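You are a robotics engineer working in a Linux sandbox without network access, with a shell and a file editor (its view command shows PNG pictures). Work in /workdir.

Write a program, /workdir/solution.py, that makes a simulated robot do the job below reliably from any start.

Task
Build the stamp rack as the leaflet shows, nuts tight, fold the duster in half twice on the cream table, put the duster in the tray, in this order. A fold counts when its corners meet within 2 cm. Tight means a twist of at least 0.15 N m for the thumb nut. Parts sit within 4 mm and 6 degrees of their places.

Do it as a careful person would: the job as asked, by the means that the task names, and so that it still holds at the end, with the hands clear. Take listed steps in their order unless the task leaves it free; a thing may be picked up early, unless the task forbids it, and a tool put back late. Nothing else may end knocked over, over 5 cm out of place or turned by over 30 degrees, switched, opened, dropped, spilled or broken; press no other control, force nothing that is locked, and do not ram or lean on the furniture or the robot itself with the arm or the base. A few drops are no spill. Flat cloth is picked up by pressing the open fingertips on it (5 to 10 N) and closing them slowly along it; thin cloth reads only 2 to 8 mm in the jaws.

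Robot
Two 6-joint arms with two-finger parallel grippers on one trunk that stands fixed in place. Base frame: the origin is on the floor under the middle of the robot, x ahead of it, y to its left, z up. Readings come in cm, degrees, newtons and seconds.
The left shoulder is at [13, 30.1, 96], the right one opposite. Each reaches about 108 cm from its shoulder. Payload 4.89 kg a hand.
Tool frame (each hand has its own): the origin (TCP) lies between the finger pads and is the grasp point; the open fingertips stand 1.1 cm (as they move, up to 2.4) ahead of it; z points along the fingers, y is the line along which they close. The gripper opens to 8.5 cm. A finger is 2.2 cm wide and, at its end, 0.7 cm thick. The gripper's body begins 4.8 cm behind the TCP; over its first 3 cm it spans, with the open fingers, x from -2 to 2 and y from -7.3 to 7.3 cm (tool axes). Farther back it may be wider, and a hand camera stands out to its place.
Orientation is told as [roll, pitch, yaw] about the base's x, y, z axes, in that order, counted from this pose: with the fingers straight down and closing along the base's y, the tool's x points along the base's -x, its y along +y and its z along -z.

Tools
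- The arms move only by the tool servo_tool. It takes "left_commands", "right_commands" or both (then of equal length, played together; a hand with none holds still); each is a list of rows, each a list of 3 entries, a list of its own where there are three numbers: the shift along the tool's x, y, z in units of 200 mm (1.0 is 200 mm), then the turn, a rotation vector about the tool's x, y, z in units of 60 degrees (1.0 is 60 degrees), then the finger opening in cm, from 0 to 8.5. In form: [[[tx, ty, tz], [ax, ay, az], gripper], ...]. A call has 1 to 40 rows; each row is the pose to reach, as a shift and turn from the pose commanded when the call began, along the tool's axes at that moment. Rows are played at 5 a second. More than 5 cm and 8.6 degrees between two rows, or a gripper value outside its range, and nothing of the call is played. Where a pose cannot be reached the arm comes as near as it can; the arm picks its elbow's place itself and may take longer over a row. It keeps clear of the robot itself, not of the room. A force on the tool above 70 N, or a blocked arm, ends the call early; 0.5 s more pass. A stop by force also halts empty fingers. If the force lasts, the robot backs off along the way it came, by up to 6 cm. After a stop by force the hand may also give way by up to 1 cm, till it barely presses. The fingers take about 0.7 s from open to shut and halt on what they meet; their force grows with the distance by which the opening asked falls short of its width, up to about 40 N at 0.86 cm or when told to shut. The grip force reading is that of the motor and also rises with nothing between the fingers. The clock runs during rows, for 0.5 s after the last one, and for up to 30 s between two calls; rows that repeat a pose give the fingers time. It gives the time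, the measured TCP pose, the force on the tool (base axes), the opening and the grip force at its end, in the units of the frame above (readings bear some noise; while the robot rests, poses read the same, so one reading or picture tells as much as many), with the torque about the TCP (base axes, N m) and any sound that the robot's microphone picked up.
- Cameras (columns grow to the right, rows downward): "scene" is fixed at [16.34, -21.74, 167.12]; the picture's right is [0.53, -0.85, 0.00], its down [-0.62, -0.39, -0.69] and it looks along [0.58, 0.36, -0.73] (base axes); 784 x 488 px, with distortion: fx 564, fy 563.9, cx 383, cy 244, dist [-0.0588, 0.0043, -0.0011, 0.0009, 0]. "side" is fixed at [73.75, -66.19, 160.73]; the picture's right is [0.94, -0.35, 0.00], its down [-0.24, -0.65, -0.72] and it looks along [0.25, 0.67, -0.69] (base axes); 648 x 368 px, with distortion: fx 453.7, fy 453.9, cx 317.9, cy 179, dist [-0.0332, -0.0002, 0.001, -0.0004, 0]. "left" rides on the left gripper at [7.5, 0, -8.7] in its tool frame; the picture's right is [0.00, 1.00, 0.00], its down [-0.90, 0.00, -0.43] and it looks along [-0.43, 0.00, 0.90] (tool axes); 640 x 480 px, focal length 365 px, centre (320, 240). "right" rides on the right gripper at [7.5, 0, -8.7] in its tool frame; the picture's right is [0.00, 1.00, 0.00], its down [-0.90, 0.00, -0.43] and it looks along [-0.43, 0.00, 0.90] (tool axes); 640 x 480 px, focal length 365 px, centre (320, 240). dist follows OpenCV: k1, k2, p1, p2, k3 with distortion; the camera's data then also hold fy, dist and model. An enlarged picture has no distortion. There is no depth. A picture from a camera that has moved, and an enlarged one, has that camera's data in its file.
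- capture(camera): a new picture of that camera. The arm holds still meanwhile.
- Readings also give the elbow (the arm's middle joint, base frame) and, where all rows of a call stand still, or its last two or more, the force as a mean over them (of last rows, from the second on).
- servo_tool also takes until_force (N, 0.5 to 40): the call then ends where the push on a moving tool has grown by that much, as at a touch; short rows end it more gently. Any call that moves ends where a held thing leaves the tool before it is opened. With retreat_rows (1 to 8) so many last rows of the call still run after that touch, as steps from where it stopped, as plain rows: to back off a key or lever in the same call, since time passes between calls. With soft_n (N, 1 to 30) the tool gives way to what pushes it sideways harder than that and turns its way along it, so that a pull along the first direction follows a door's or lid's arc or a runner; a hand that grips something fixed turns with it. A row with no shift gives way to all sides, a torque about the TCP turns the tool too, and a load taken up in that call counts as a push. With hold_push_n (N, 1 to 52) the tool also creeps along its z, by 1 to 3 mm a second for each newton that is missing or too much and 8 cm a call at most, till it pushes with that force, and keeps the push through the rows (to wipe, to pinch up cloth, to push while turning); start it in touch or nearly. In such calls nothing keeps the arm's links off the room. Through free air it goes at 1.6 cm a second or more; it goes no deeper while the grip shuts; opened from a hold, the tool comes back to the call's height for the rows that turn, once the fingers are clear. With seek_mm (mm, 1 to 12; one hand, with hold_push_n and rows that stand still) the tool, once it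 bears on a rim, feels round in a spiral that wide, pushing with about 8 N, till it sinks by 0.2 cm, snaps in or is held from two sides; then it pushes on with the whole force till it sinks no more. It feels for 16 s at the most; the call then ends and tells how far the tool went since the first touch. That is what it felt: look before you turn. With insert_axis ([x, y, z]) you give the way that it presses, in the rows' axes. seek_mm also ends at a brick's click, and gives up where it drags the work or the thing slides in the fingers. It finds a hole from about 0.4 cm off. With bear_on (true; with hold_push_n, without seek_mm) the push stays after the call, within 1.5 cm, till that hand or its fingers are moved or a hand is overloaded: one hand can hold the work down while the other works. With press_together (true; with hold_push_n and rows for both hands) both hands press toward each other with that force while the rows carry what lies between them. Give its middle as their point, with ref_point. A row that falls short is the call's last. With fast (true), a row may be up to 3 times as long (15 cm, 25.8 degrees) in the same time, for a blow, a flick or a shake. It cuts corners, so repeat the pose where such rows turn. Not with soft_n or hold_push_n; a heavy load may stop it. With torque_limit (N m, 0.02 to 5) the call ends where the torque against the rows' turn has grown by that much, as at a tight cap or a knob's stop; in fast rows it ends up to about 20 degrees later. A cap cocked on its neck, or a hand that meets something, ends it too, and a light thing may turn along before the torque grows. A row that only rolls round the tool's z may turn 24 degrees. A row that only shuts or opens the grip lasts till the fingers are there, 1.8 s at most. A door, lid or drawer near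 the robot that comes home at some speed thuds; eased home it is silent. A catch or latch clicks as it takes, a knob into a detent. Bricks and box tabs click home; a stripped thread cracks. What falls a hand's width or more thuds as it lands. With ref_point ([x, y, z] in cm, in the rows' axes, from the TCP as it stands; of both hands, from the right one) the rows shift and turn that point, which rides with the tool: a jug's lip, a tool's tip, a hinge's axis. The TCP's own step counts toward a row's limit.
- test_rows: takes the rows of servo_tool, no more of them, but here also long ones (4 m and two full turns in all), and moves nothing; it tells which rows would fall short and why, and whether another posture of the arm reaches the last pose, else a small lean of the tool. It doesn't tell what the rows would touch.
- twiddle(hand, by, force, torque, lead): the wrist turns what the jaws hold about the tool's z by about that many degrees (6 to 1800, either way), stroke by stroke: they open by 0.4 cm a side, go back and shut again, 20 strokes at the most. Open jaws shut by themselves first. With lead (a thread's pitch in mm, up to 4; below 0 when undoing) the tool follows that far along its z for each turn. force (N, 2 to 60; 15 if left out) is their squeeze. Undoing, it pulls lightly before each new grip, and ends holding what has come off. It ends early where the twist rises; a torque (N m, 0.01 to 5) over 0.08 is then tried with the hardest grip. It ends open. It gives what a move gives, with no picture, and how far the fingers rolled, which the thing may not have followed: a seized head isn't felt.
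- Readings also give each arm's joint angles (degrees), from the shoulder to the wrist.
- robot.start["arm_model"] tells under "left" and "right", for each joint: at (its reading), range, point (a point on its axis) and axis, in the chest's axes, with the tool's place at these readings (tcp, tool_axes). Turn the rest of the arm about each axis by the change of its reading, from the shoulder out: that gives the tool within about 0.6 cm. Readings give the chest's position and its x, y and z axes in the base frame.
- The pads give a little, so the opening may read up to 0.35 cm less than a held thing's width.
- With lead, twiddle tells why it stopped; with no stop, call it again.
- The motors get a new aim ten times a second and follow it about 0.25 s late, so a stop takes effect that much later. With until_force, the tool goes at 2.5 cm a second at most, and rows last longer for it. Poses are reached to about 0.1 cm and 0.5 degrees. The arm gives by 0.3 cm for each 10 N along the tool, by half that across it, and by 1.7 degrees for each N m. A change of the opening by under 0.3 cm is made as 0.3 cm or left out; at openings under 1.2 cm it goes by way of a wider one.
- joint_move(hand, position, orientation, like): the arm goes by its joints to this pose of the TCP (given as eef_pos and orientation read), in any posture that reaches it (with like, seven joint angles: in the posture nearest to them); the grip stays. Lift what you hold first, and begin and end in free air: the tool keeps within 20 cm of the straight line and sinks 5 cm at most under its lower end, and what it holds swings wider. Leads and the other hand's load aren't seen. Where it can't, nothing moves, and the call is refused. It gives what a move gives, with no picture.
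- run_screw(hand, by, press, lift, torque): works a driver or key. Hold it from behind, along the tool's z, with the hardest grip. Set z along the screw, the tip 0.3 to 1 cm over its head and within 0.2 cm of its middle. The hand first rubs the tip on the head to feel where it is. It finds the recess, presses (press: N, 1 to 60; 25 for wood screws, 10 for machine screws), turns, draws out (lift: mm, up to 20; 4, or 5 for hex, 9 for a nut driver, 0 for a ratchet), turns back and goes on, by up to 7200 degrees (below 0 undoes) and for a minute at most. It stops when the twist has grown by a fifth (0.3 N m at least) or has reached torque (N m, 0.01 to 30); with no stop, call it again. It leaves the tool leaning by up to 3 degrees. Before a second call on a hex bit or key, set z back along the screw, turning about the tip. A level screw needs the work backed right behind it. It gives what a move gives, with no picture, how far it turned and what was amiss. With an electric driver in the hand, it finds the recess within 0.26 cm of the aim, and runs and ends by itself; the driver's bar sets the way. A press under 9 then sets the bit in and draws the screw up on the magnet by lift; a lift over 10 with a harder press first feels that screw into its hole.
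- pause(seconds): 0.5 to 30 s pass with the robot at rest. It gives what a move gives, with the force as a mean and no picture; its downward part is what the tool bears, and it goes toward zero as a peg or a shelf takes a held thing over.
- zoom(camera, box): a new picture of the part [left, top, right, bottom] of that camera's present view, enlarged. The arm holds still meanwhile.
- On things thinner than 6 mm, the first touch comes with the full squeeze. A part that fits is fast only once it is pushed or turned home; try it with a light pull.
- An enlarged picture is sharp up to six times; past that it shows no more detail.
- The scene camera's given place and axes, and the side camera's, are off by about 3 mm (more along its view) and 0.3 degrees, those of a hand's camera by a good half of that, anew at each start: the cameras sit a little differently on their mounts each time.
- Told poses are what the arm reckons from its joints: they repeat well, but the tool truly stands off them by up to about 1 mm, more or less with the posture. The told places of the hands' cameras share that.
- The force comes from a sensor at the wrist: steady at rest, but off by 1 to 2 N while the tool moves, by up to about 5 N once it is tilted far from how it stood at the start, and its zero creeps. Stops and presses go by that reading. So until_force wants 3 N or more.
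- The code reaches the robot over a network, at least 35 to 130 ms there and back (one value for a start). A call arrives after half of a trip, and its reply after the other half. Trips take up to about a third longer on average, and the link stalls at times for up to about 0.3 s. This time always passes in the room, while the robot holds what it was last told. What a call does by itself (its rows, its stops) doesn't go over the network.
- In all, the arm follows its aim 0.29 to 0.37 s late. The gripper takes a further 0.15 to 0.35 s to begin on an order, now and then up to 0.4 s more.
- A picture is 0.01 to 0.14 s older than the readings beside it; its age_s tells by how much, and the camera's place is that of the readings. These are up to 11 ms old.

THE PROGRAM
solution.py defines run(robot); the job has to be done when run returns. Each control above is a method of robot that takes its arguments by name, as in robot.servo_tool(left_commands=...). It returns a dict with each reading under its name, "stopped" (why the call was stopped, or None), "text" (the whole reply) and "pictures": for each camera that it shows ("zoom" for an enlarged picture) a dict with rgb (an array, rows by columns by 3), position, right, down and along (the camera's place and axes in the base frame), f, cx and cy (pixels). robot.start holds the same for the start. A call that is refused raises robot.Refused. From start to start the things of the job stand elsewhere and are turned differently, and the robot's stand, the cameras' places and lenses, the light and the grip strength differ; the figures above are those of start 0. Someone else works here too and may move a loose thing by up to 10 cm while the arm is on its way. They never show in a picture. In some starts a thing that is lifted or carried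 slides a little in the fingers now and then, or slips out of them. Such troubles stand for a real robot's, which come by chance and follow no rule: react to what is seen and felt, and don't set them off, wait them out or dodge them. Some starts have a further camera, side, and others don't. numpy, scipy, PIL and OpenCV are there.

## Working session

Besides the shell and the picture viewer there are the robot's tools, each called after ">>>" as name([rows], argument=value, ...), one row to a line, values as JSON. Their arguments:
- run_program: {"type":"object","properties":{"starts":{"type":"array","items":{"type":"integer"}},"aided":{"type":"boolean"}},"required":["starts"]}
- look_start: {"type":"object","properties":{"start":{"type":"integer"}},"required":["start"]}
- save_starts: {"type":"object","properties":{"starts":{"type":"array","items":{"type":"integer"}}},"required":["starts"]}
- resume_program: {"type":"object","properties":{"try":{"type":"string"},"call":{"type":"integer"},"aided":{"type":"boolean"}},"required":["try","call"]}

Start 0 reads:
clock: 0.0
left_eef_pos: [53.3, 54.08, 99.84]
left_orientation: [0.0, 0.0, 0.0]
left_wrist_force: [0.0, 0.0, 0.0]
left_torque: [0.0, 0.0, 0.0]
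left_opening: 8.53
left_grip_force: 0.1
left_joint angles: [-30.3, 0.7, 0.0, 110.9, 111.6, 90.0, -30.3]
left_elbow: [6.8, 41.7, 138.48]
right_eef_pos: [56.09, -0.34, 98.98]
right_orientation: [0.0, 0.0, 0.0]
right_wrist_force: [0.0, 0.0, 0.0]
right_torque: [0.0, 0.0, 0.0]
right_opening: 8.53
right_grip_force: 0.0
right_joint angles: [27.9, 22.7, 0.0, 85.1, 107.9, 90.0, 27.9]
right_elbow: [20.21, -33.71, 135.21]
chest position: [0.0, -0.0, 96.0]
chest axes: [[1.0, 0.0, 0.0], [0.0, 1.0, 0.0], [0.0, 0.0, 1.0]]
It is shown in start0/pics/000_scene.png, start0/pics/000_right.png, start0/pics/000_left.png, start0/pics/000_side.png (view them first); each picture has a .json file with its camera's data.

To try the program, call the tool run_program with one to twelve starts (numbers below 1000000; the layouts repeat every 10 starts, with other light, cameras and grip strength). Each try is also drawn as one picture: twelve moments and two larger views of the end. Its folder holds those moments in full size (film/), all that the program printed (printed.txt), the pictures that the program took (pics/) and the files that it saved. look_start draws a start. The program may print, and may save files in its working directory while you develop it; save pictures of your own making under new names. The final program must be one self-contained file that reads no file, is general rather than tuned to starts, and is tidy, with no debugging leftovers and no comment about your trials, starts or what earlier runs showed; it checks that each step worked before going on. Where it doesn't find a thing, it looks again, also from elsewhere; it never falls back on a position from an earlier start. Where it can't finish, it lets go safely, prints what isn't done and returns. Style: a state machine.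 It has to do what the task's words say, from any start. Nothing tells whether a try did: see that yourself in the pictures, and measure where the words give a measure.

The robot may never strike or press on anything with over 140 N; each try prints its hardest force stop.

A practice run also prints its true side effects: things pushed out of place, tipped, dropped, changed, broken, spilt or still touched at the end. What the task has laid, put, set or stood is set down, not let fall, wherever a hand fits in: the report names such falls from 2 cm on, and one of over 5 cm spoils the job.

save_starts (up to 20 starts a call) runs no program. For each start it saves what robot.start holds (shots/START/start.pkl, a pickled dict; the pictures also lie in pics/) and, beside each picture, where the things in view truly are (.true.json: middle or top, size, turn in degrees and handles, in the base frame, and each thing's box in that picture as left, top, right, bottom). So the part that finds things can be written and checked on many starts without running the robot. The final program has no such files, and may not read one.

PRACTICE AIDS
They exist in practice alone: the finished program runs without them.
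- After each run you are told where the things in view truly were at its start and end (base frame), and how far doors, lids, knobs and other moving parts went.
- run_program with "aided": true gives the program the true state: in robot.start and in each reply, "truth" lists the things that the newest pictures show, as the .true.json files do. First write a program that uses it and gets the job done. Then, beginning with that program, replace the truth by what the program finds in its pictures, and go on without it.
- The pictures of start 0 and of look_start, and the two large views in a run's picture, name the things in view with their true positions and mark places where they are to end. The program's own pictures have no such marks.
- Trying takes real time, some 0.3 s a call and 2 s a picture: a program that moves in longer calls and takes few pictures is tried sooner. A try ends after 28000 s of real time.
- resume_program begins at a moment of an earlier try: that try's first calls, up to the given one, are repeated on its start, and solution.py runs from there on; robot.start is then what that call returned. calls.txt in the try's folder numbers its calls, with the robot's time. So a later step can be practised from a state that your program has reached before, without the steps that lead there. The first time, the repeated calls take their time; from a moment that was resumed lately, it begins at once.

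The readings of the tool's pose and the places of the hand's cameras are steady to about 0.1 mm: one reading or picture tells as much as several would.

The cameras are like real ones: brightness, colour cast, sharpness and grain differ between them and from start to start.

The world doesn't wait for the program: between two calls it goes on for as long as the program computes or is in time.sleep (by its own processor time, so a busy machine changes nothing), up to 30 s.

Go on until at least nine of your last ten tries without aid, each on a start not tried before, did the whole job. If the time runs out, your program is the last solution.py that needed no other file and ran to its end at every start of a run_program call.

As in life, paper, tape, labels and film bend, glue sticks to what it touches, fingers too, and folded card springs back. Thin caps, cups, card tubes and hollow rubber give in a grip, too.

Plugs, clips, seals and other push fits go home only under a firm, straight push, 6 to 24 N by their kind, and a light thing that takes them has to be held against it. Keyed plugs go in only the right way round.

```bash
cd /workdir; ls -laR . | head -50; cat start0/pics/*.json; nproc; python3 -c "import cv2, scipy, numpy; print(cv2.__version__, scipy.__version__, numpy.__version__)"; python3 --version; pip list 2>/dev/null
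```

```text
.:
total 16
drwxr-xr-x  4 agent agent 4096 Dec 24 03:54 .
drwxr-xr-x 22 root  root  4096 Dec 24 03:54 ..
drwxr-xr-x  2 agent agent 4096 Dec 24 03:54 pics
drwxr-xr-x  3 agent agent 4096 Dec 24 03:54 start0

./pics:
total 8
drwxr-xr-x 2 agent agent 4096 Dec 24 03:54 .
drwxr-xr-x 4 agent agent 4096 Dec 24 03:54 ..

./start0:
total 12
drwxr-xr-x 3 agent agent 4096 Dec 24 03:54 .
drwxr-xr-x 4 agent agent 4096 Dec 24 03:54 ..
drwxr-xr-x 2 agent agent 4096 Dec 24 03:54 pics

./start0/pics:
total 1432
drwxr-xr-x 2 agent agent   4096 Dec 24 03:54 .
drwxr-xr-x 3 agent agent   4096 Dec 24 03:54 ..
-rw-r--r-- 1 agent agent    192 Jan  1  1970 000_left.json
-rw-r--r-- 1 agent agent 346178 Jan  1  1970 000_left.png
-rw-r--r-- 1 agent agent    186 Jan  1  1970 000_right.json
-rw-r--r-- 1 agent agent 293006 Jan  1  1970 000_right.png
-rw-r--r-- 1 agent agent    273 Jan  1  1970 000_scene.json
-rw-r--r-- 1 agent agent 473233 Jan  1  1970 000_scene.png
-rw-r--r-- 1 agent agent    273 Jan  1  1970 000_side.json
-rw-r--r-- 1 agent agent 320199 Jan  1  1970 000_side.png
{"position": [45.91, 54.21, 108.55], "right": [-0.0005, 1.0, 0.0014], "down": [0.9033, -0.0001, 0.429], "along": [0.429, 0.0015, -0.9033], "f": 365.0, "cx": 320.0, "cy": 240.0, "age_s": 0.036}{"position": [48.6, -0.36, 107.68], "right": [-0.0012, 1.0, 0.0024], "down": [0.9028, -0.0, 0.43], "along": [0.43, 0.0027, -0.9028], "f": 365.0, "cx": 320.0, "cy": 240.0, "age_s": 0.041}{"position": [16.34, -21.74, 167.12], "right": [0.5303, -0.8478, 0.0], "down": [-0.6155, -0.385, -0.6877], "along": [0.583, 0.3647, -0.726], "f": 564.0, "cx": 383.0, "cy": 244.0, "fy": 563.9, "dist": [-0.0588, 0.0043, -0.0011, 0.0009, 0], "model": "radial", "age_s": 0.044}{"position": [73.75, -66.19, 160.73], "right": [0.9367, -0.35, 0.0], "down":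 [-0.2428, -0.6499, -0.7202], "along": [0.2521, 0.6747, -0.6938], "f": 453.7, "cx": 317.9, "cy": 179.0, "fy": 453.9, "dist": [-0.0332, -0.0002, 0.001, -0.0004, 0], "model": "radial", "age_s": 0.02}2
4.12.0 1.16.1 2.3.5
Python 3.13.15
```

View /workdir/start0/pics/000_scene.png

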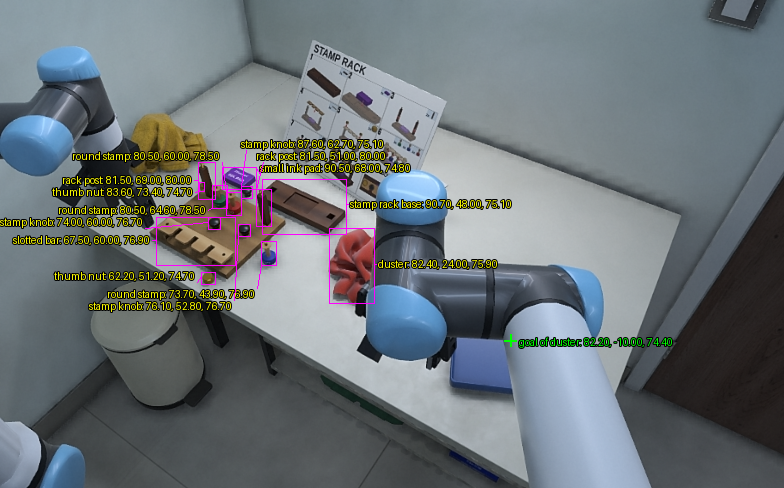

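View /workdir/start0/pics/000_right.png

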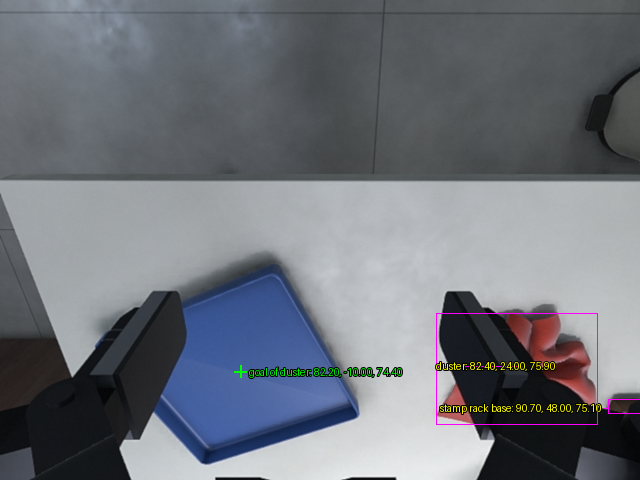

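View /workdir/start0/pics/000_left.png

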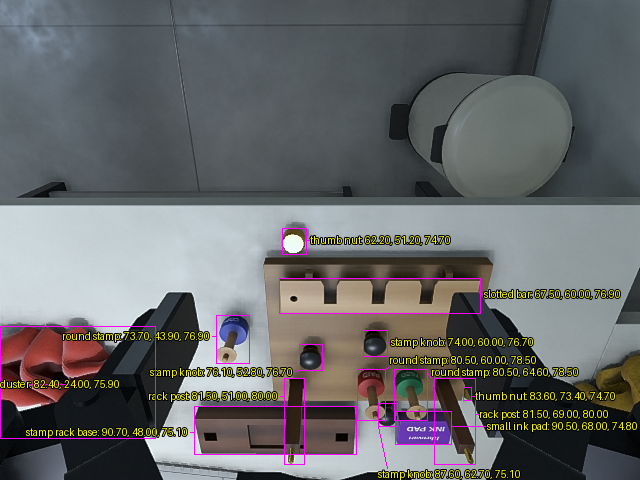

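View /workdir/start0/pics/000_side.png

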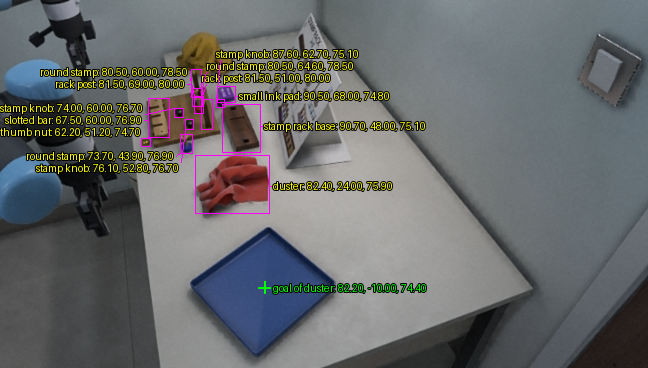

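>>> save_starts(starts=[0,1,2,3,4,5,6,7,8,9,10,11,12,13,14,15,16,17,18,19])

```text
shots/0: start.pkl, pics/000_scene.true.json, pics/000_right.true.json, pics/000_left.true.json, pics/000_side.true.json
shots/1: start.pkl, pics/000_scene.true.json, pics/000_right.true.json, pics/000_left.true.json, pics/000_side.true.json
shots/2: start.pkl, pics/000_scene.true.json, pics/000_right.true.json, pics/000_left.true.json, pics/000_side.true.json
shots/3: start.pkl, pics/000_scene.true.json, pics/000_right.true.json, pics/000_left.true.json, pics/000_side.true.json
shots/4: start.pkl, pics/000_scene.true.json, pics/000_right.true.json, pics/000_left.true.json, pics/000_side.true.json
shots/5: start.pkl, pics/000_scene.true.json, pics/000_right.true.json, pics/000_left.true.json, pics/000_side.true.json
shots/6: start.pkl, pics/000_scene.true.json, pics/000_right.true.json, pics/000_left.true.json, pics/000_side.true.json
shots/7: start.pkl, pics/000_scene.true.json, pics/000_right.true.json, pics/000_left.true.json, pics/000_side.true.json
shots/8: start.pkl, pics/000_scene.true.json, pics/000_right.true.json, pics/000_left.true.json, pics/000_side.true.json
shots/9: start.pkl, pics/000_scene.true.json, pics/000_right.true.json, pics/000_left.true.json, pics/000_side.true.json
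shots/10: start.pkl, pics/000_scene.true.json, pics/000_right.true.json, pics/000_left.true.json, pics/000_side.true.json
shots/11: start.pkl, pics/000_scene.true.json, pics/000_right.true.json, pics/000_left.true.json, pics/000_side.true.json
shots/12: start.pkl, pics/000_scene.true.json, pics/000_right.true.json, pics/000_left.true.json, pics/000_side.true.json
shots/13: start.pkl, pics/000_scene.true.json, pics/000_right.true.json, pics/000_left.true.json, pics/000_side.true.json
shots/14: start.pkl, pics/000_scene.true.json, pics/000_right.true.json, pics/000_left.true.json, pics/000_side.true.json
shots/15: start.pkl, pics/000_scene.true.json, pics/000_right.true.json, pics/000_left.true.json, pics/000_side.true.json
shots/16: start.pkl, pics/000_scene.true.json, pics/000_right.true.json, pics/000_left.true.json, pics/000_side.true.json
shots/17: start.pkl, pics/000_scene.true.json, pics/000_right.true.json, pics/000_left.true.json, pics/000_side.true.json
shots/18: start.pkl, pics/000_scene.true.json, pics/000_right.true.json, pics/000_left.true.json, pics/000_side.true.json
shots/19: start.pkl, pics/000_scene.true.json, pics/000_right.true.json, pics/000_left.true.json, pics/000_side.true.json
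```

```bash
cd /workdir; ls -R shots/0 shots/1; cat shots/0/pics/*scene.true.json; free -g
```

```text
shots/0:
pics
start.pkl

shots/0/pics:
000_left.json
000_left.png
000_left.true.json
000_right.json
000_right.png
000_right.true.json
000_scene.json
000_scene.png
000_scene.true.json
000_side.json
000_side.png
000_side.true.json

shots/1:
pics
start.pkl

shots/1/pics:
000_left.json
000_left.png
000_left.true.json
000_right.json
000_right.png
000_right.true.json
000_scene.json
000_scene.png
000_scene.true.json
000_side.json
000_side.png
000_side.true.json
{"time_s": 0.0, "things": [{"name": "stamp rack base", "centre": [90.7, 48.0, 75.1], "size": [21.0, 7.0, 2.2], "yaw": -90.0, "tilt": 0, "foot_top_z": [74.0, 76.2], "box": [262, 179, 346, 234]}, {"name": "small ink pad", "centre": [90.5, 68.0, 74.8], "size": [7.2, 4.6, 1.7], "yaw": -90.0, "tilt": 0, "foot_top_z": [74.0, 75.7], "box": [222, 167, 256, 189]}, {"name": "rack post", "centre": [81.5, 69.0, 80.0], "size": [1.6, 1.6, 11.2], "yaw": -90.0, "tilt": 0, "foot_top_z": [74.4, 85.6], "box": [198, 162, 215, 199]}, {"name": "rack post", "centre": [81.5, 51.0, 80.0], "size": [1.6, 1.6, 11.2], "yaw": -90.0, "tilt": 0, "foot_top_z": [74.4, 85.6], "box": [256, 189, 271, 226]}, {"name": "slotted bar", "centre": [67.5, 60.0, 76.9], "size": [20.4, 4.0, 0.6], "yaw": -90.0, "tilt": 0, "foot_top_z": [76.6, 77.2], "box": [156, 217, 235, 265]}, {"name": "round stamp", "centre": [80.5, 60.0, 78.5], "size": [3.2, 3.2, 5.8], "yaw": -90.0, "tilt": 0, "foot_top_z": [75.6, 81.4], "box": [226, 192, 241, 215]}, {"name": "round stamp", "centre": [73.7, 43.9, 76.9], "size": [3.2, 3.2, 5.8], "yaw": -76.0, "tilt": 0, "foot_top_z": [74.0, 79.8], "box": [261, 241, 276, 265]}, {"name": "round stamp", "centre": [80.5, 64.6, 78.5], "size": [3.2, 3.2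, 5.8], "yaw": -90.0, "tilt": 0, "foot_top_z": [75.6, 81.4], "box": [212, 185, 227, 208]}, {"name": "thumb nut", "centre": [83.6, 73.4, 74.7], "size": [2.5, 2.5, 1.4], "yaw": -115.0, "tilt": 0, "foot_top_z": [74.0, 75.4], "box": [199, 182, 204, 191]}, {"name": "thumb nut", "centre": [62.2, 51.2, 74.7], "size": [2.5, 2.5, 1.4], "yaw": -169.0, "tilt": 0, "foot_top_z": [74.0, 75.4], "box": [201, 272, 215, 284]}, {"name": "stamp knob", "centre": [87.6, 62.7, 75.1], "size": [2.6, 2.6, 2.2], "yaw": -34.0, "tilt": 0, "foot_top_z": [74.0, 76.2], "box": [241, 186, 252, 198]}, {"name": "stamp knob", "centre": [74.0, 60.0, 76.7], "size": [2.6, 2.6, 2.2], "yaw": 90.0, "tilt": 0, "foot_top_z": [75.6, 77.8], "box": [208, 217, 220, 229]}, {"name": "stamp knob", "centre": [76.1, 52.8, 76.7], "size": [2.6, 2.6, 2.2], "yaw": -120.0, "tilt": 0, "foot_top_z": [75.6, 77.8], "box": [238, 224, 250, 236]}, {"name": "duster", "centre": [82.4, 24.0, 75.9], "corners": [[73.1, 26.1, 75.0], [75.1, 15.6, 75.7], [90.4, 15.4, 74.1], [90.5, 32.3, 75.3]], "top_z": 80.0, "own_corners": [[76.5, 17.2, 74.1], [73.1, 26.1, 75.0], [86.7, 27.1, 74.1], [90.4, 15.4, 74.1]], "lies_open": 0.32, "box": [329, 228, 374, 303]}, {"name": "cream table", "top": [98.5, 29.0, 74.0], "size": [118.0, 78.0], "yaw": -90.0}, {"name": "duster tray", "top": [82.2, -10.0, 74.4], "size": [22.4, 22.4], "yaw": -65.0}]}               total        used        free      shared  buff/cache   available
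Mem:               3           0           3           0           0           3
Swap:              0           0           0
```

```bash
cd /workdir; cat > show_truth.py <<'E'
import json,sys,pickle
for s in map(int,sys.argv[1:]):
    st=pickle.load(open(f'shots/{s}/start.pkl','rb'))
    print('==',s,{k:st[k] for k in('left_eef_pos','right_eef_pos')}, list(st['pictures']), st['pictures']['scene']['position'],st['pictures']['scene']['rgb'].shape,st['pictures']['scene']['f'])
    seen=set()
    for c in('scene','side','left','right'):
        try: t=json.load(open(f'shots/{s}/pics/000_{c}.true.json'))
        except: continue
        for x in t['things']:
            x.pop('box',None)
            k=json.dumps(x)
            if k in seen: continue
            seen.add(k); print('  ',' '.join(str(v) for v in x.values()))
E
python3 show_truth.py 0 1 2 3 4 5 6 7 8 9 10 11
python3 -c "
import pickle
st=pickle.load(open('shots/0/start.pkl','rb'))
for k,v in st.items():
    if k!='pictures': print(k,v)
print({k:v for k,v in st['pictures']['scene'].items() if k!='rgb'})
"
```

```text
== 0 {'left_eef_pos': [53.3, 54.08, 99.84], 'right_eef_pos': [56.09, -0.34, 98.98]} ['scene', 'right', 'left', 'side'] [ 16.34 -21.74 167.12] (488, 784, 3) 564.0
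   stamp rack base [90.7, 48.0, 75.1] [21.0, 7.0, 2.2] -90.0 0 [74.0, 76.2]
   small ink pad [90.5, 68.0, 74.8] [7.2, 4.6, 1.7] -90.0 0 [74.0, 75.7]
   rack post [81.5, 69.0, 80.0] [1.6, 1.6, 11.2] -90.0 0 [74.4, 85.6]
   rack post [81.5, 51.0, 80.0] [1.6, 1.6, 11.2] -90.0 0 [74.4, 85.6]
   slotted bar [67.5, 60.0, 76.9] [20.4, 4.0, 0.6] -90.0 0 [76.6, 77.2]
   round stamp [80.5, 60.0, 78.5] [3.2, 3.2, 5.8] -90.0 0 [75.6, 81.4]
   round stamp [73.7, 43.9, 76.9] [3.2, 3.2, 5.8] -76.0 0 [74.0, 79.8]
   round stamp [80.5, 64.6, 78.5] [3.2, 3.2, 5.8] -90.0 0 [75.6, 81.4]
   thumb nut [83.6, 73.4, 74.7] [2.5, 2.5, 1.4] -115.0 0 [74.0, 75.4]
   thumb nut [62.2, 51.2, 74.7] [2.5, 2.5, 1.4] -169.0 0 [74.0, 75.4]
   stamp knob [87.6, 62.7, 75.1] [2.6, 2.6, 2.2] -34.0 0 [74.0, 76.2]
   stamp knob [74.0, 60.0, 76.7] [2.6, 2.6, 2.2] 90.0 0 [75.6, 77.8]
   stamp knob [76.1, 52.8, 76.7] [2.6, 2.6, 2.2] -120.0 0 [75.6, 77.8]
   duster [82.4, 24.0, 75.9] [[73.1, 26.1, 75.0], [75.1, 15.6, 75.7], [90.4, 15.4, 74.1], [90.5, 32.3, 75.3]] 80.0 [[76.5, 17.2, 74.1], [73.1, 26.1, 75.0], [86.7, 27.1, 74.1], [90.4, 15.4, 74.1]] 0.32
   cream table [98.5, 29.0, 74.0] [118.0, 78.0] -90.0
   duster tray [82.2, -10.0, 74.4] [22.4, 22.4] -65.0
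== 1 {'left_eef_pos': [47.34, 45.57, 102.68], 'right_eef_pos': [55.99, -1.97, 98.2]} ['scene', 'right', 'left', 'side'] [ 54.67 -68.4  164.68] (488, 784, 3) 530.3
   stamp rack base [95.4, 47.2, 75.1] [21.0, 7.0, 2.2] -90.0 0 [74.0, 76.2]
   small ink pad [97.6, 65.9, 74.8] [7.2, 4.6, 1.7] -70.0 0 [74.0, 75.7]
   rack post [86.5, 64.0, 80.0] [1.6, 1.6, 11.2] -90.0 0 [74.4, 85.6]
   rack post [86.5, 46.0, 80.0] [1.6, 1.6, 11.2] -90.0 0 [74.4, 85.6]
   slotted bar [72.5, 55.0, 76.9] [20.4, 4.0, 0.6] -90.0 0 [76.6, 77.2]
   round stamp [85.5, 55.0, 78.5] [3.2, 3.2, 5.8] -90.0 0 [75.6, 81.4]
   round stamp [78.8, 63.8, 78.5] [3.2, 3.2, 5.8] 44.0 0 [75.6, 81.4]
   round stamp [85.5, 59.6, 78.5] [3.2, 3.2, 5.8] -90.0 0 [75.6, 81.4]
   thumb nut [74.1, 39.8, 74.7] [2.5, 2.5, 1.4] 69.0 0 [74.0, 75.4]
   thumb nut [85.4, 39.1, 74.7] [2.5, 2.5, 1.4] -44.0 0 [74.0, 75.4]
   stamp knob [97.0, 71.2, 75.1] [2.6, 2.6, 2.2] 21.0 0 [74.0, 76.2]
   stamp knob [79.0, 55.0, 76.7] [2.6, 2.6, 2.2] 90.0 0 [75.6, 77.8]
   stamp knob [65.2, 52.0, 75.1] [2.6, 2.6, 2.2] -142.0 0 [74.0, 76.2]
   duster [83.2, 11.2, 75.8] [[75.5, 13.2, 75.9], [76.1, 1.9, 75.1], [93.4, 7.1, 74.4], [89.5, 21.1, 75.8]] 80.2 [[77.2, 2.0, 74.1], [75.5, 13.2, 75.9], [88.6, 15.6, 74.1], [93.4, 7.1, 74.4]] 0.29
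   cream table [103.5, 24.0, 74.0] [118.0, 78.0] -90.0
   duster tray [81.7, -15.4, 74.4] [22.4, 22.4] -84.0
== 2 {'left_eef_pos': [39.33, 45.58, 100.79], 'right_eef_pos': [56.06, -0.71, 107.9]} ['scene', 'right', 'left', 'side'] [ 65.57 -74.37 165.02] (488, 784, 3) 578.9
   stamp rack base [94.9, 41.7, 75.1] [21.0, 7.0, 2.2] -91.0 0 [74.0, 76.2]
   small ink pad [89.6, 62.5, 74.8] [7.2, 4.6, 1.7] -101.0 0 [74.0, 75.7]
   rack post [81.5, 64.0, 80.0] [1.6, 1.6, 11.2] -90.0 0 [74.4, 85.6]
   rack post [81.5, 46.0, 80.0] [1.6, 1.6, 11.2] -90.0 0 [74.4, 85.6]
   slotted bar [67.5, 55.0, 76.9] [20.4, 4.0, 0.6] -90.0 0 [76.6, 77.2]
   round stamp [80.5, 55.0, 78.5] [3.2, 3.2, 5.8] -90.0 0 [75.6, 81.4]
   round stamp [86.8, 53.1, 75.4] [3.2, 3.2, 5.8] -180.0 99 [72.8, 78.0]
   round stamp [80.5, 59.6, 78.5] [3.2, 3.2, 5.8] -90.0 0 [75.6, 81.4]
   thumb nut [71.2, 68.7, 75.2] [2.5, 2.5, 1.4] 179.0 90 [73.7, 76.7]
   thumb nut [88.4, 72.0, 74.7] [2.5, 2.5, 1.4] -73.0 0 [74.0, 75.4]
   stamp knob [76.8, 43.4, 76.7] [2.6, 2.6, 2.2] 3.0 0 [75.6, 77.8]
   stamp knob [74.0, 55.0, 76.7] [2.6, 2.6, 2.2] 90.0 0 [75.6, 77.8]
   stamp knob [60.2, 53.9, 75.1] [2.6, 2.6, 2.2] 81.0 0 [74.0, 76.2]
   duster [86.0, 9.8, 76.0] [[77.1, 2.9, 75.5], [92.6, 1.4, 74.2], [95.1, 17.8, 75.3], [84.1, 18.4, 74.2]] 80.9 [[78.9, 2.6, 74.1], [79.4, 14.2, 76.5], [92.1, 12.6, 74.1], [92.6, 1.4, 74.2]] 0.29
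   cream table [98.5, 24.0, 74.0] [118.0, 78.0] -90.0
   duster tray [77.7, -13.8, 74.4] [22.4, 22.4] -51.0
== 3 {'left_eef_pos': [58.79, 51.34, 106.05], 'right_eef_pos': [55.93, -2.82, 108.94]} ['scene', 'right', 'left', 'side'] [ 63.35 -74.61 161.67] (488, 784, 3) 578.0
   stamp rack base [98.6, 39.4, 75.1] [21.0, 7.0, 2.2] -97.0 0 [74.0, 76.2]
   small ink pad [95.8, 57.0, 74.8] [7.2, 4.6, 1.7] -95.0 0 [74.0, 75.7]
   rack post [86.5, 59.0, 80.0] [1.6, 1.6, 11.2] -90.0 0 [74.4, 85.6]
   rack post [86.5, 41.0, 80.0] [1.6, 1.6, 11.2] -90.0 0 [74.4, 85.6]
   slotted bar [72.5, 50.0, 76.9] [20.4, 4.0, 0.6] -90.0 0 [76.6, 77.2]
   round stamp [85.5, 50.0, 78.5] [3.2, 3.2, 5.8] -90.0 0 [75.6, 81.4]
   round stamp [75.9, 35.8, 76.9] [3.2, 3.2, 5.8] -66.0 0 [74.0, 79.8]
   round stamp [85.5, 54.6, 78.5] [3.2, 3.2, 5.8] -90.0 0 [75.6, 81.4]
   thumb nut [88.6, 34.5, 74.7] [2.5, 2.5, 1.4] 10.0 0 [74.0, 75.4]
   thumb nut [79.2, 63.9, 75.2] [2.5, 2.5, 1.4] -6.0 90 [73.7, 76.7]
   stamp knob [82.5, 31.0, 75.1] [2.6, 2.6, 2.2] 129.0 0 [74.0, 76.2]
   stamp knob [79.0, 50.0, 76.7] [2.6, 2.6, 2.2] 90.0 0 [75.6, 77.8]
   stamp knob [94.5, 63.5, 75.1] [2.6, 2.6, 2.2] 15.0 0 [74.0, 76.2]
   duster [92.5, 12.8, 75.7] [[86.8, 20.9, 75.0], [86.7, 2.6, 75.3], [104.7, 8.1, 74.5], [94.5, 25.0, 74.9]] 79.4 [[87.4, 2.8, 74.1], [84.5, 14.2, 76.2], [95.0, 18.4, 74.1], [104.7, 8.1, 74.5]] 0.36
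   cream table [103.5, 19.0, 74.0] [118.0, 78.0] -90.0
   duster tray [85.1, -16.9, 74.4] [22.4, 22.4] -79.0
== 4 {'left_eef_pos': [54.58, 40.73, 99.87], 'right_eef_pos': [55.95, -4.07, 100.01]} ['scene', 'right', 'left', 'side'] [ 50.54 -45.25 183.92] (488, 784, 3) 519.4
   stamp rack base [95.8, 41.4, 75.1] [21.0, 7.0, 2.2] -93.0 0 [74.0, 76.2]
   small ink pad [98.2, 61.9, 74.8] [7.2, 4.6, 1.7] -83.0 0 [74.0, 75.7]
   rack post [86.5, 59.0, 80.0] [1.6, 1.6, 11.2] -90.0 0 [74.4, 85.6]
   rack post [86.5, 41.0, 80.0] [1.6, 1.6, 11.2] -90.0 0 [74.4, 85.6]
   slotted bar [72.5, 50.0, 76.9] [20.4, 4.0, 0.6] -90.0 0 [76.6, 77.2]
   round stamp [85.5, 50.0, 78.5] [3.2, 3.2, 5.8] -90.0 0 [75.6, 81.4]
   round stamp [99.4, 65.4, 76.4] [3.2, 3.2, 5.8] 156.0 69 [73.3, 79.5]
   round stamp [85.5, 54.6, 78.5] [3.2, 3.2, 5.8] -90.0 0 [75.6, 81.4]
   thumb nut [82.4, 41.0, 76.3] [2.5, 2.5, 1.4] 107.0 0 [75.6, 77.0]
   thumb nut [64.9, 44.5, 74.7] [2.5, 2.5, 1.4] -92.0 0 [74.0, 75.4]
   stamp knob [87.4, 36.5, 75.1] [2.6, 2.6, 2.2] -120.0 0 [74.0, 76.2]
   stamp knob [79.0, 50.0, 76.7] [2.6, 2.6, 2.2] 90.0 0 [75.6, 77.8]
   stamp knob [72.8, 29.5, 75.2] [2.6, 2.6, 2.2] -137.0 69 [73.2, 77.2]
   duster [86.4, 9.7, 75.6] [[77.9, 10.7, 74.1], [80.6, -0.4, 75.3], [97.9, 7.7, 74.4], [91.2, 20.8, 75.8]] 80.0 [[81.6, 0.6, 74.1], [77.9, 10.7, 74.1], [91.4, 14.9, 74.1], [97.9, 7.7, 74.4]] 0.33
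   cream table [103.5, 19.0, 74.0] [118.0, 78.0] -90.0
   duster tray [86.6, -19.5, 74.4] [22.4, 22.4] -107.0
== 5 {'left_eef_pos': [43.22, 46.64, 103.88], 'right_eef_pos': [56.02, -2.34, 101.21]} ['scene', 'right', 'left', 'side'] [ 22.85 -30.9  178.37] (488, 784, 3) 581.5
   stamp rack base [91.3, 39.4, 75.1] [21.0, 7.0, 2.2] -89.0 0 [74.0, 76.2]
   small ink pad [92.0, 58.9, 74.8] [7.2, 4.6, 1.7] -76.0 0 [74.0, 75.7]
   rack post [81.5, 59.0, 80.0] [1.6, 1.6, 11.2] -90.0 0 [74.4, 85.6]
   rack post [81.5, 41.0, 80.0] [1.6, 1.6, 11.2] -90.0 0 [74.4, 85.6]
   slotted bar [67.5, 50.0, 76.9] [20.4, 4.0, 0.6] -90.0 0 [76.6, 77.2]
   round stamp [80.5, 50.0, 78.5] [3.2, 3.2, 5.8] -90.0 0 [75.6, 81.4]
   round stamp [85.2, 36.6, 75.6] [3.2, 3.2, 5.8] -54.0 90 [73.7, 77.5]
   round stamp [80.5, 54.6, 78.5] [3.2, 3.2, 5.8] -90.0 0 [75.6, 81.4]
   thumb nut [73.3, 64.3, 74.7] [2.5, 2.5, 1.4] 36.0 0 [74.0, 75.4]
   thumb nut [95.7, 61.8, 74.7] [2.5, 2.5, 1.4] -127.0 0 [74.0, 75.4]
   stamp knob [74.6, 31.4, 75.1] [2.6, 2.6, 2.2] 179.0 0 [74.0, 76.2]
   stamp knob [74.0, 50.0, 76.7] [2.6, 2.6, 2.2] 90.0 0 [75.6, 77.8]
   stamp knob [90.6, 52.9, 75.1] [2.6, 2.6, 2.2] 164.0 180 [74.0, 76.2]
   duster [81.3, 7.0, 75.7] [[69.6, 1.8, 75.0], [86.5, 0.4, 75.1], [93.3, 10.8, 74.7], [79.2, 16.1, 75.0]] 80.5 [[70.6, 1.3, 74.1], [73.6, 13.3, 75.0], [87.1, 8.0, 74.1], [81.7, -0.1, 76.6]] 0.34
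   cream table [98.5, 19.0, 74.0] [118.0, 78.0] -90.0
   duster tray [78.1, -20.2, 74.4] [22.4, 22.4] -84.0
== 6 {'left_eef_pos': [55.68, 55.88, 107.96], 'right_eef_pos': [64.36, -6.63, 98.36]} ['scene', 'right', 'left', 'side'] [ 45.68  24.01 204.27] (488, 784, 3) 619.9
   stamp rack base [92.4, 40.3, 75.1] [21.0, 7.0, 2.2] -77.0 0 [74.0, 76.2]
   small ink pad [91.9, 64.5, 74.8] [7.2, 4.6, 1.7] -65.0 0 [74.0, 75.7]
   rack post [81.5, 64.0, 80.0] [1.6, 1.6, 11.2] -90.0 0 [74.4, 85.6]
   rack post [81.5, 46.0, 80.0] [1.6, 1.6, 11.2] -90.0 0 [74.4, 85.6]
   slotted bar [67.5, 55.0, 76.9] [20.4, 4.0, 0.6] -90.0 0 [76.6, 77.2]
   round stamp [80.5, 55.0, 78.5] [3.2, 3.2, 5.8] -90.0 0 [75.6, 81.4]
   round stamp [69.5, 72.3, 76.9] [3.2, 3.2, 5.8] 36.0 0 [74.0, 79.8]
   round stamp [80.5, 59.6, 78.5] [3.2, 3.2, 5.8] -90.0 0 [75.6, 81.4]
   thumb nut [75.0, 64.5, 76.3] [2.5, 2.5, 1.4] 90.0 0 [75.6, 77.0]
   thumb nut [77.7, 35.4, 74.7] [2.5, 2.5, 1.4] -25.0 0 [74.0, 75.4]
   stamp knob [76.5, 72.7, 75.1] [2.6, 2.6, 2.2] 9.0 0 [74.0, 76.2]
   stamp knob [74.0, 55.0, 76.7] [2.6, 2.6, 2.2] 90.0 0 [75.6, 77.8]
   stamp knob [90.6, 69.9, 75.2] [2.6, 2.6, 2.2] -154.0 69 [73.2, 77.2]
   duster [83.9, 16.7, 75.8] [[77.2, 20.8, 74.2], [77.8, 6.2, 74.8], [93.0, 15.7, 74.1], [89.8, 28.4, 75.3]] 79.7 [[79.1, 6.0, 74.1], [74.8, 15.0, 74.7], [89.9, 22.7, 74.1], [93.0, 15.7, 74.1]] 0.31
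   cream table [98.5, 24.0, 74.0] [118.0, 78.0] -90.0
   duster tray [78.1, -15.1, 74.4] [22.4, 22.4] -103.0
== 7 {'left_eef_pos': [38.66, 46.45, 102.08], 'right_eef_pos': [46.95, 6.57, 98.32]} ['scene', 'right', 'left', 'side'] [ 51.35 -33.1  191.25] (488, 784, 3) 531.9
   stamp rack base [91.1, 51.8, 75.1] [21.0, 7.0, 2.2] -93.0 0 [74.0, 76.2]
   small ink pad [90.8, 69.1, 74.8] [7.2, 4.6, 1.7] -94.0 0 [74.0, 75.7]
   rack post [81.5, 69.0, 80.0] [1.6, 1.6, 11.2] -90.0 0 [74.4, 85.6]
   rack post [81.5, 51.0, 80.0] [1.6, 1.6, 11.2] -90.0 0 [74.4, 85.6]
   slotted bar [67.5, 60.0, 76.9] [20.4, 4.0, 0.6] -90.0 0 [76.6, 77.2]
   round stamp [80.5, 60.0, 78.5] [3.2, 3.2, 5.8] -90.0 0 [75.6, 81.4]
   round stamp [61.3, 59.9, 76.9] [3.2, 3.2, 5.8] 66.0 0 [74.0, 79.8]
   round stamp [80.5, 64.6, 78.5] [3.2, 3.2, 5.8] -90.0 0 [75.6, 81.4]
   thumb nut [93.1, 76.1, 74.7] [2.5, 2.5, 1.4] 141.0 0 [74.0, 75.4]
   thumb nut [82.5, 54.9, 76.3] [2.5, 2.5, 1.4] 74.0 0 [75.6, 77.0]
   stamp knob [78.8, 43.3, 75.1] [2.6, 2.6, 2.2] 36.0 0 [74.0, 76.2]
   stamp knob [74.0, 60.0, 76.7] [2.6, 2.6, 2.2] 90.0 0 [75.6, 77.8]
   stamp knob [77.8, 77.2, 75.1] [2.6, 2.6, 2.2] -104.0 0 [74.0, 76.2]
   duster [85.2, 24.9, 75.8] [[81.0, 32.8, 75.2], [78.5, 16.9, 75.9], [92.4, 16.3, 74.1], [91.8, 35.1, 75.2]] 80.6 [[79.4, 17.8, 74.1], [76.5, 26.5, 74.6], [91.5, 30.0, 74.1], [90.5, 14.0, 74.1]] 0.33
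   cream table [98.5, 29.0, 74.0] [118.0, 78.0] -90.0
   duster tray [80.0, -9.5, 74.4] [22.4, 22.4] -87.0
== 8 {'left_eef_pos': [38.57, 51.91, 107.7], 'right_eef_pos': [56.01, 2.25, 106.81]} ['scene', 'right', 'left', 'side'] [ 64.58  19.85 211.6 ] (488, 784, 3) 591.2
   stamp rack base [94.6, 53.1, 75.1] [21.0, 7.0, 2.2] -90.0 0 [74.0, 76.2]
   small ink pad [90.1, 70.1, 74.8] [7.2, 4.6, 1.7] -88.0 0 [74.0, 75.7]
   rack post [81.5, 74.0, 80.0] [1.6, 1.6, 11.2] -90.0 0 [74.4, 85.6]
   rack post [81.5, 56.0, 80.0] [1.6, 1.6, 11.2] -90.0 0 [74.4, 85.6]
   slotted bar [67.5, 65.0, 76.9] [20.4, 4.0, 0.6] -90.0 0 [76.6, 77.2]
   round stamp [80.5, 65.0, 78.5] [3.2, 3.2, 5.8] -90.0 0 [75.6, 81.4]
   round stamp [76.0, 50.6, 76.9] [3.2, 3.2, 5.8] -86.0 0 [74.0, 79.8]
   round stamp [80.5, 69.6, 78.5] [3.2, 3.2, 5.8] -90.0 0 [75.6, 81.4]
   thumb nut [91.9, 79.8, 74.7] [2.5, 2.5, 1.4] -64.0 0 [74.0, 75.4]
   thumb nut [60.9, 66.4, 74.7] [2.5, 2.5, 1.4] 48.0 0 [74.0, 75.4]
   stamp knob [68.1, 79.3, 75.1] [2.6, 2.6, 2.2] 76.0 0 [74.0, 76.2]
   stamp knob [74.0, 65.0, 76.7] [2.6, 2.6, 2.2] 90.0 0 [75.6, 77.8]
   stamp knob [84.4, 82.6, 75.1] [2.6, 2.6, 2.2] -4.0 180 [74.0, 76.2]
   duster [78.7, 22.1, 76.0] [[70.4, 15.7, 74.5], [86.2, 13.7, 74.1], [89.1, 27.5, 74.9], [76.3, 30.4, 74.5]] 80.6 [[72.4, 17.9, 74.1], [71.4, 27.4, 75.8], [83.4, 24.0, 74.1], [86.2, 13.7, 74.1]] 0.31
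   cream table [98.5, 34.0, 74.0] [118.0, 78.0] -90.0
   duster tray [76.2, -5.1, 74.4] [22.4, 22.4] -70.0
== 9 {'left_eef_pos': [41.68, 47.92, 107.61], 'right_eef_pos': [56.05, -1.08, 102.9]} ['scene', 'right', 'left', 'side'] [ 21.39  85.89 172.11] (488, 784, 3) 482.1
   stamp rack base [93.0, 42.6, 75.1] [21.0, 7.0, 2.2] -104.0 0 [74.0, 76.2]
   small ink pad [90.2, 64.2, 74.8] [7.2, 4.6, 1.7] -74.0 0 [74.0, 75.7]
   rack post [81.5, 64.0, 80.0] [1.6, 1.6, 11.2] -90.0 0 [74.4, 85.6]
   rack post [81.5, 46.0, 80.0] [1.6, 1.6, 11.2] -90.0 0 [74.4, 85.6]
   slotted bar [67.5, 55.0, 76.9] [20.4, 4.0, 0.6] -90.0 0 [76.6, 77.2]
   round stamp [80.5, 55.0, 78.5] [3.2, 3.2, 5.8] -90.0 0 [75.6, 81.4]
   round stamp [74.0, 39.4, 76.9] [3.2, 3.2, 5.8] 53.0 0 [74.0, 79.8]
   round stamp [80.5, 59.6, 78.5] [3.2, 3.2, 5.8] -90.0 0 [75.6, 81.4]
   thumb nut [77.6, 65.6, 76.3] [2.5, 2.5, 1.4] 49.0 0 [75.6, 77.0]
   thumb nut [88.7, 73.3, 74.7] [2.5, 2.5, 1.4] 46.0 0 [74.0, 75.4]
   stamp knob [81.2, 37.2, 75.1] [2.6, 2.6, 2.2] 55.0 0 [74.0, 76.2]
   stamp knob [74.0, 55.0, 76.7] [2.6, 2.6, 2.2] 90.0 0 [75.6, 77.8]
   stamp knob [99.5, 67.4, 75.1] [2.6, 2.6, 2.2] -52.0 0 [74.0, 76.2]
   duster [86.3, 14.2, 75.4] [[81.4, 22.5, 74.5], [80.1, 4.9, 74.7], [96.5, 11.1, 74.1], [92.8, 25.3, 75.2]] 79.1 [[81.3, 7.6, 74.1], [78.2, 16.0, 76.4], [91.8, 19.6, 74.1], [96.5, 11.1, 74.1]] 0.32
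   cream table [98.5, 24.0, 74.0] [118.0, 78.0] -90.0
   duster tray [81.6, -14.4, 74.4] [22.4, 22.4] -73.0
== 10 {'left_eef_pos': [44.1, 50.45, 101.32], 'right_eef_pos': [55.86, -4.9, 102.72]} ['scene', 'right', 'left', 'side'] [ 66.58  16.72 208.45] (488, 784, 3) 589.1
   stamp rack base [90.7, 48.0, 75.1] [21.0, 7.0, 2.2] -90.0 0 [74.0, 76.2]
   small ink pad [90.5, 68.0, 74.8] [7.2, 4.6, 1.7] -90.0 0 [74.0, 75.7]
   rack post [81.5, 69.0, 80.0] [1.6, 1.6, 11.2] -90.0 0 [74.4, 85.6]
   rack post [81.5, 51.0, 80.0] [1.6, 1.6, 11.2] -90.0 0 [74.4, 85.6]
   slotted bar [67.5, 60.0, 76.9] [20.4, 4.0, 0.6] -90.0 0 [76.6, 77.2]
   round stamp [80.5, 60.0, 78.5] [3.2, 3.2, 5.8] -90.0 0 [75.6, 81.4]
   round stamp [73.7, 43.9, 76.9] [3.2, 3.2, 5.8] -76.0 0 [74.0, 79.8]
   round stamp [80.5, 64.6, 78.5] [3.2, 3.2, 5.8] -90.0 0 [75.6, 81.4]
   thumb nut [83.6, 73.4, 74.7] [2.5, 2.5, 1.4] -115.0 0 [74.0, 75.4]
   thumb nut [62.2, 51.2, 74.7] [2.5, 2.5, 1.4] -169.0 0 [74.0, 75.4]
   stamp knob [87.6, 62.7, 75.1] [2.6, 2.6, 2.2] -34.0 0 [74.0, 76.2]
   stamp knob [74.0, 60.0, 76.7] [2.6, 2.6, 2.2] 90.0 0 [75.6, 77.8]
   stamp knob [76.1, 52.8, 76.7] [2.6, 2.6, 2.2] -120.0 0 [75.6, 77.8]
   duster [82.4, 24.0, 75.9] [[73.1, 26.1, 75.0], [75.1, 15.6, 75.7], [90.4, 15.4, 74.1], [90.5, 32.3, 75.3]] 80.0 [[76.5, 17.2, 74.1], [73.1, 26.1, 75.0], [86.7, 27.1, 74.1], [90.4, 15.4, 74.1]] 0.32
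   cream table [98.5, 29.0, 74.0] [118.0, 78.0] -90.0
   duster tray [82.2, -10.0, 74.4] [22.4, 22.4] -65.0
== 11 {'left_eef_pos': [30.53, 72.3, 103.72], 'right_eef_pos': [61.97, -1.48, 100.42]} ['scene', 'right', 'left', 'side'] [ 12.1   88.92 170.84] (488, 784, 3) 536.4
   stamp rack base [95.4, 47.2, 75.1] [21.0, 7.0, 2.2] -90.0 0 [74.0, 76.2]
   small ink pad [97.6, 65.9, 74.8] [7.2, 4.6, 1.7] -70.0 0 [74.0, 75.7]
   rack post [86.5, 64.0, 80.0] [1.6, 1.6, 11.2] -90.0 0 [74.4, 85.6]
   rack post [86.5, 46.0, 80.0] [1.6, 1.6, 11.2] -90.0 0 [74.4, 85.6]
   slotted bar [72.5, 55.0, 76.9] [20.4, 4.0, 0.6] -90.0 0 [76.6, 77.2]
   round stamp [85.5, 55.0, 78.5] [3.2, 3.2, 5.8] -90.0 0 [75.6, 81.4]
   round stamp [78.8, 63.8, 78.5] [3.2, 3.2, 5.8] 44.0 0 [75.6, 81.4]
   round stamp [85.5, 59.6, 78.5] [3.2, 3.2, 5.8] -90.0 0 [75.6, 81.4]
   thumb nut [74.1, 39.8, 74.7] [2.5, 2.5, 1.4] 69.0 0 [74.0, 75.4]
   thumb nut [85.4, 39.1, 74.7] [2.5, 2.5, 1.4] -44.0 0 [74.0, 75.4]
   stamp knob [97.0, 71.2, 75.1] [2.6, 2.6, 2.2] 21.0 0 [74.0, 76.2]
   stamp knob [79.0, 55.0, 76.7] [2.6, 2.6, 2.2] 90.0 0 [75.6, 77.8]
   stamp knob [65.2, 52.0, 75.1] [2.6, 2.6, 2.2] -142.0 0 [74.0, 76.2]
   duster [83.2, 11.2, 75.8] [[75.5, 13.2, 75.9], [76.1, 1.9, 75.1], [93.4, 7.1, 74.4], [89.5, 21.1, 75.8]] 80.2 [[77.2, 2.0, 74.1], [75.5, 13.2, 75.9], [88.6, 15.6, 74.1], [93.4, 7.1, 74.4]] 0.29
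   cream table [103.5, 24.0, 74.0] [118.0, 78.0] -90.0
   duster tray [81.7, -15.4, 74.4] [22.4, 22.4] -84.0
stopped None
text clock: 0.0
left_eef_pos: [53.3, 54.08, 99.84]
left_orientation: [0.0, 0.0, 0.0]
left_wrist_force: [0.0, 0.0, 0.0]
left_torque: [0.0, 0.0, 0.0]
left_opening: 8.53
left_grip_force: 0.1
left_joint angles: [-30.3, 0.7, 0.0, 110.9, 111.6, 90.0, -30.3]
left_elbow: [6.8, 41.7, 138.48]
right_eef_pos: [56.09, -0.34, 98.98]
right_orientation: [0.0, 0.0, 0.0]
right_wrist_force: [0.0, 0.0, 0.0]
right_torque: [0.0, 0.0, 0.0]
right_opening: 8.53
right_grip_force: 0.0
right_joint angles: [27.9, 22.7, 0.0, 85.1, 107.9, 90.0, 27.9]
right_elbow: [20.21, -33.71, 135.21]
chest position: [0.0, -0.0, 96.0]
chest axes: [[1.0, 0.0, 0.0], [0.0, 1.0, 0.0], [0.0, 0.0, 1.0]]
clock 0.0
left_eef_pos [53.3, 54.08, 99.84]
left_orientation [0.0, 0.0, 0.0]
left_wrist_force [0.0, 0.0, 0.0]
left_torque [0.0, 0.0, 0.0]
left_opening 8.53
left_grip_force 0.1
left_joint angles [-30.3, 0.7, 0.0, 110.9, 111.6, 90.0, -30.3]
left_elbow [6.8, 41.7, 138.48]
right_eef_pos [56.09, -0.34, 98.98]
right_orientation [0.0, 0.0, 0.0]
right_wrist_force [0.0, 0.0, 0.0]
right_torque [0.0, 0.0, 0.0]
right_opening 8.53
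right_grip_force 0.0
right_joint angles [27.9, 22.7, 0.0, 85.1, 107.9, 90.0, 27.9]
right_elbow [20.21, -33.71, 135.21]
chest position [0.0, -0.0, 96.0]
chest axes [[1.0, 0.0, 0.0], [0.0, 1.0, 0.0], [0.0, 0.0, 1.0]]
arm_model {'left': {'at': [-30.27, 0.73, 0.0, 110.9, 111.56, 89.98, -30.29], 'range': [[-170.0, 170.0], [-95.0, 112.0], [0.0, 0.0], [2.0, 164.0], [-66.0, 273.0], [-170.0, 170.0], [-175.0, 175.0]], 'point': [[6.0, 42.0, 0.0], [12.96, 30.08, 0.0], [12.96, 30.08, 0.0], [6.82, 41.67, 42.5], [38.29, 60.03, 28.05], [44.69, 49.07, 28.05], [53.32, 54.1, 18.04]], 'axis': [[0.0, 0.0, -1.0], [-0.504, 0.8637, 0.0], [0.0, 0.0, 0.0], [-0.504, 0.8637, 0.0], [0.504, -0.8637, 0.0], [0.8637, 0.504, -0.001], [0.0007, 0.0008, 1.0]], 'slides': [False, False, False, False, False, False, False], 'tcp': [53.31, 54.09, 3.84], 'tool_axes': [[-1.0, 0.0004, 0.0007], [0.0004, 1.0, -0.0008], [-0.0007, -0.0008, -1.0]]}, 'right': {'at': [27.89, 22.75, 0.0, 85.1, 107.86, 90.0, 27.87], 'range': [[-170.0, 170.0], [-95.0, 112.0], [0.0, 0.0], [2.0, 164.0], [-66.0, 273.0], [-170.0, 170.0], [-175.0, 175.0]], 'point': [[6.0, -42.0, 0.0], [-0.46, -29.8, 0.0], [-0.46, -29.8, 0.0], [20.2, -33.69, 39.19], [53.18, -16.24, 27.18], [47.24, -5.01, 27.18], [56.08, -0.34, 17.18]], 'axis': [[0.0, 0.0, 1.0], [-0.4678, 0.8838, 0.0], [0.0, 0.0, 0.0], [-0.4678, 0.8838, 0.0], [0.4678, -0.8838, 0.0], [-0.8838, -0.4678, -0.0002], [0.0002, 0.0001, -1.0]], 'slides': [False, False, False, False, False, False, False], 'tcp': [56.08, -0.33, 2.97], 'tool_axes': [[-1.0, -0.0003, -0.0002], [-0.0003, 1.0, 0.0001], [0.0002, 0.0001, -1.0]]}}
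{'position': array([ 16.34, -21.74, 167.12]), 'right': array([ 0.5303, -0.8478,  0.    ]), 'down': array([-0.6155, -0.385 , -0.6877]), 'along': array([ 0.583 ,  0.3647, -0.726 ]), 'f': 564.0, 'cx': 383.0, 'cy': 244.0, 'fy': 563.9, 'dist': array([-0.0588,  0.0043, -0.0011,  0.0009,  0.    ]), 'model': 'radial', 'age_s': 0.044}
```

```bash
cd /workdir; mkdir -p tmp; python3 -c "
import cv2,numpy as np
for g in range(2):
    ims=[cv2.resize(cv2.imread(f'shots/{s}/pics/000_scene.png'),(784,488)) for s in range(g*6,g*6+6)]
    cv2.imwrite(f'tmp/m{g}.png',np.vstack([np.hstack(ims[i:i+2]) for i in(0,2,4)]))
"
```

```text
(no output)
```

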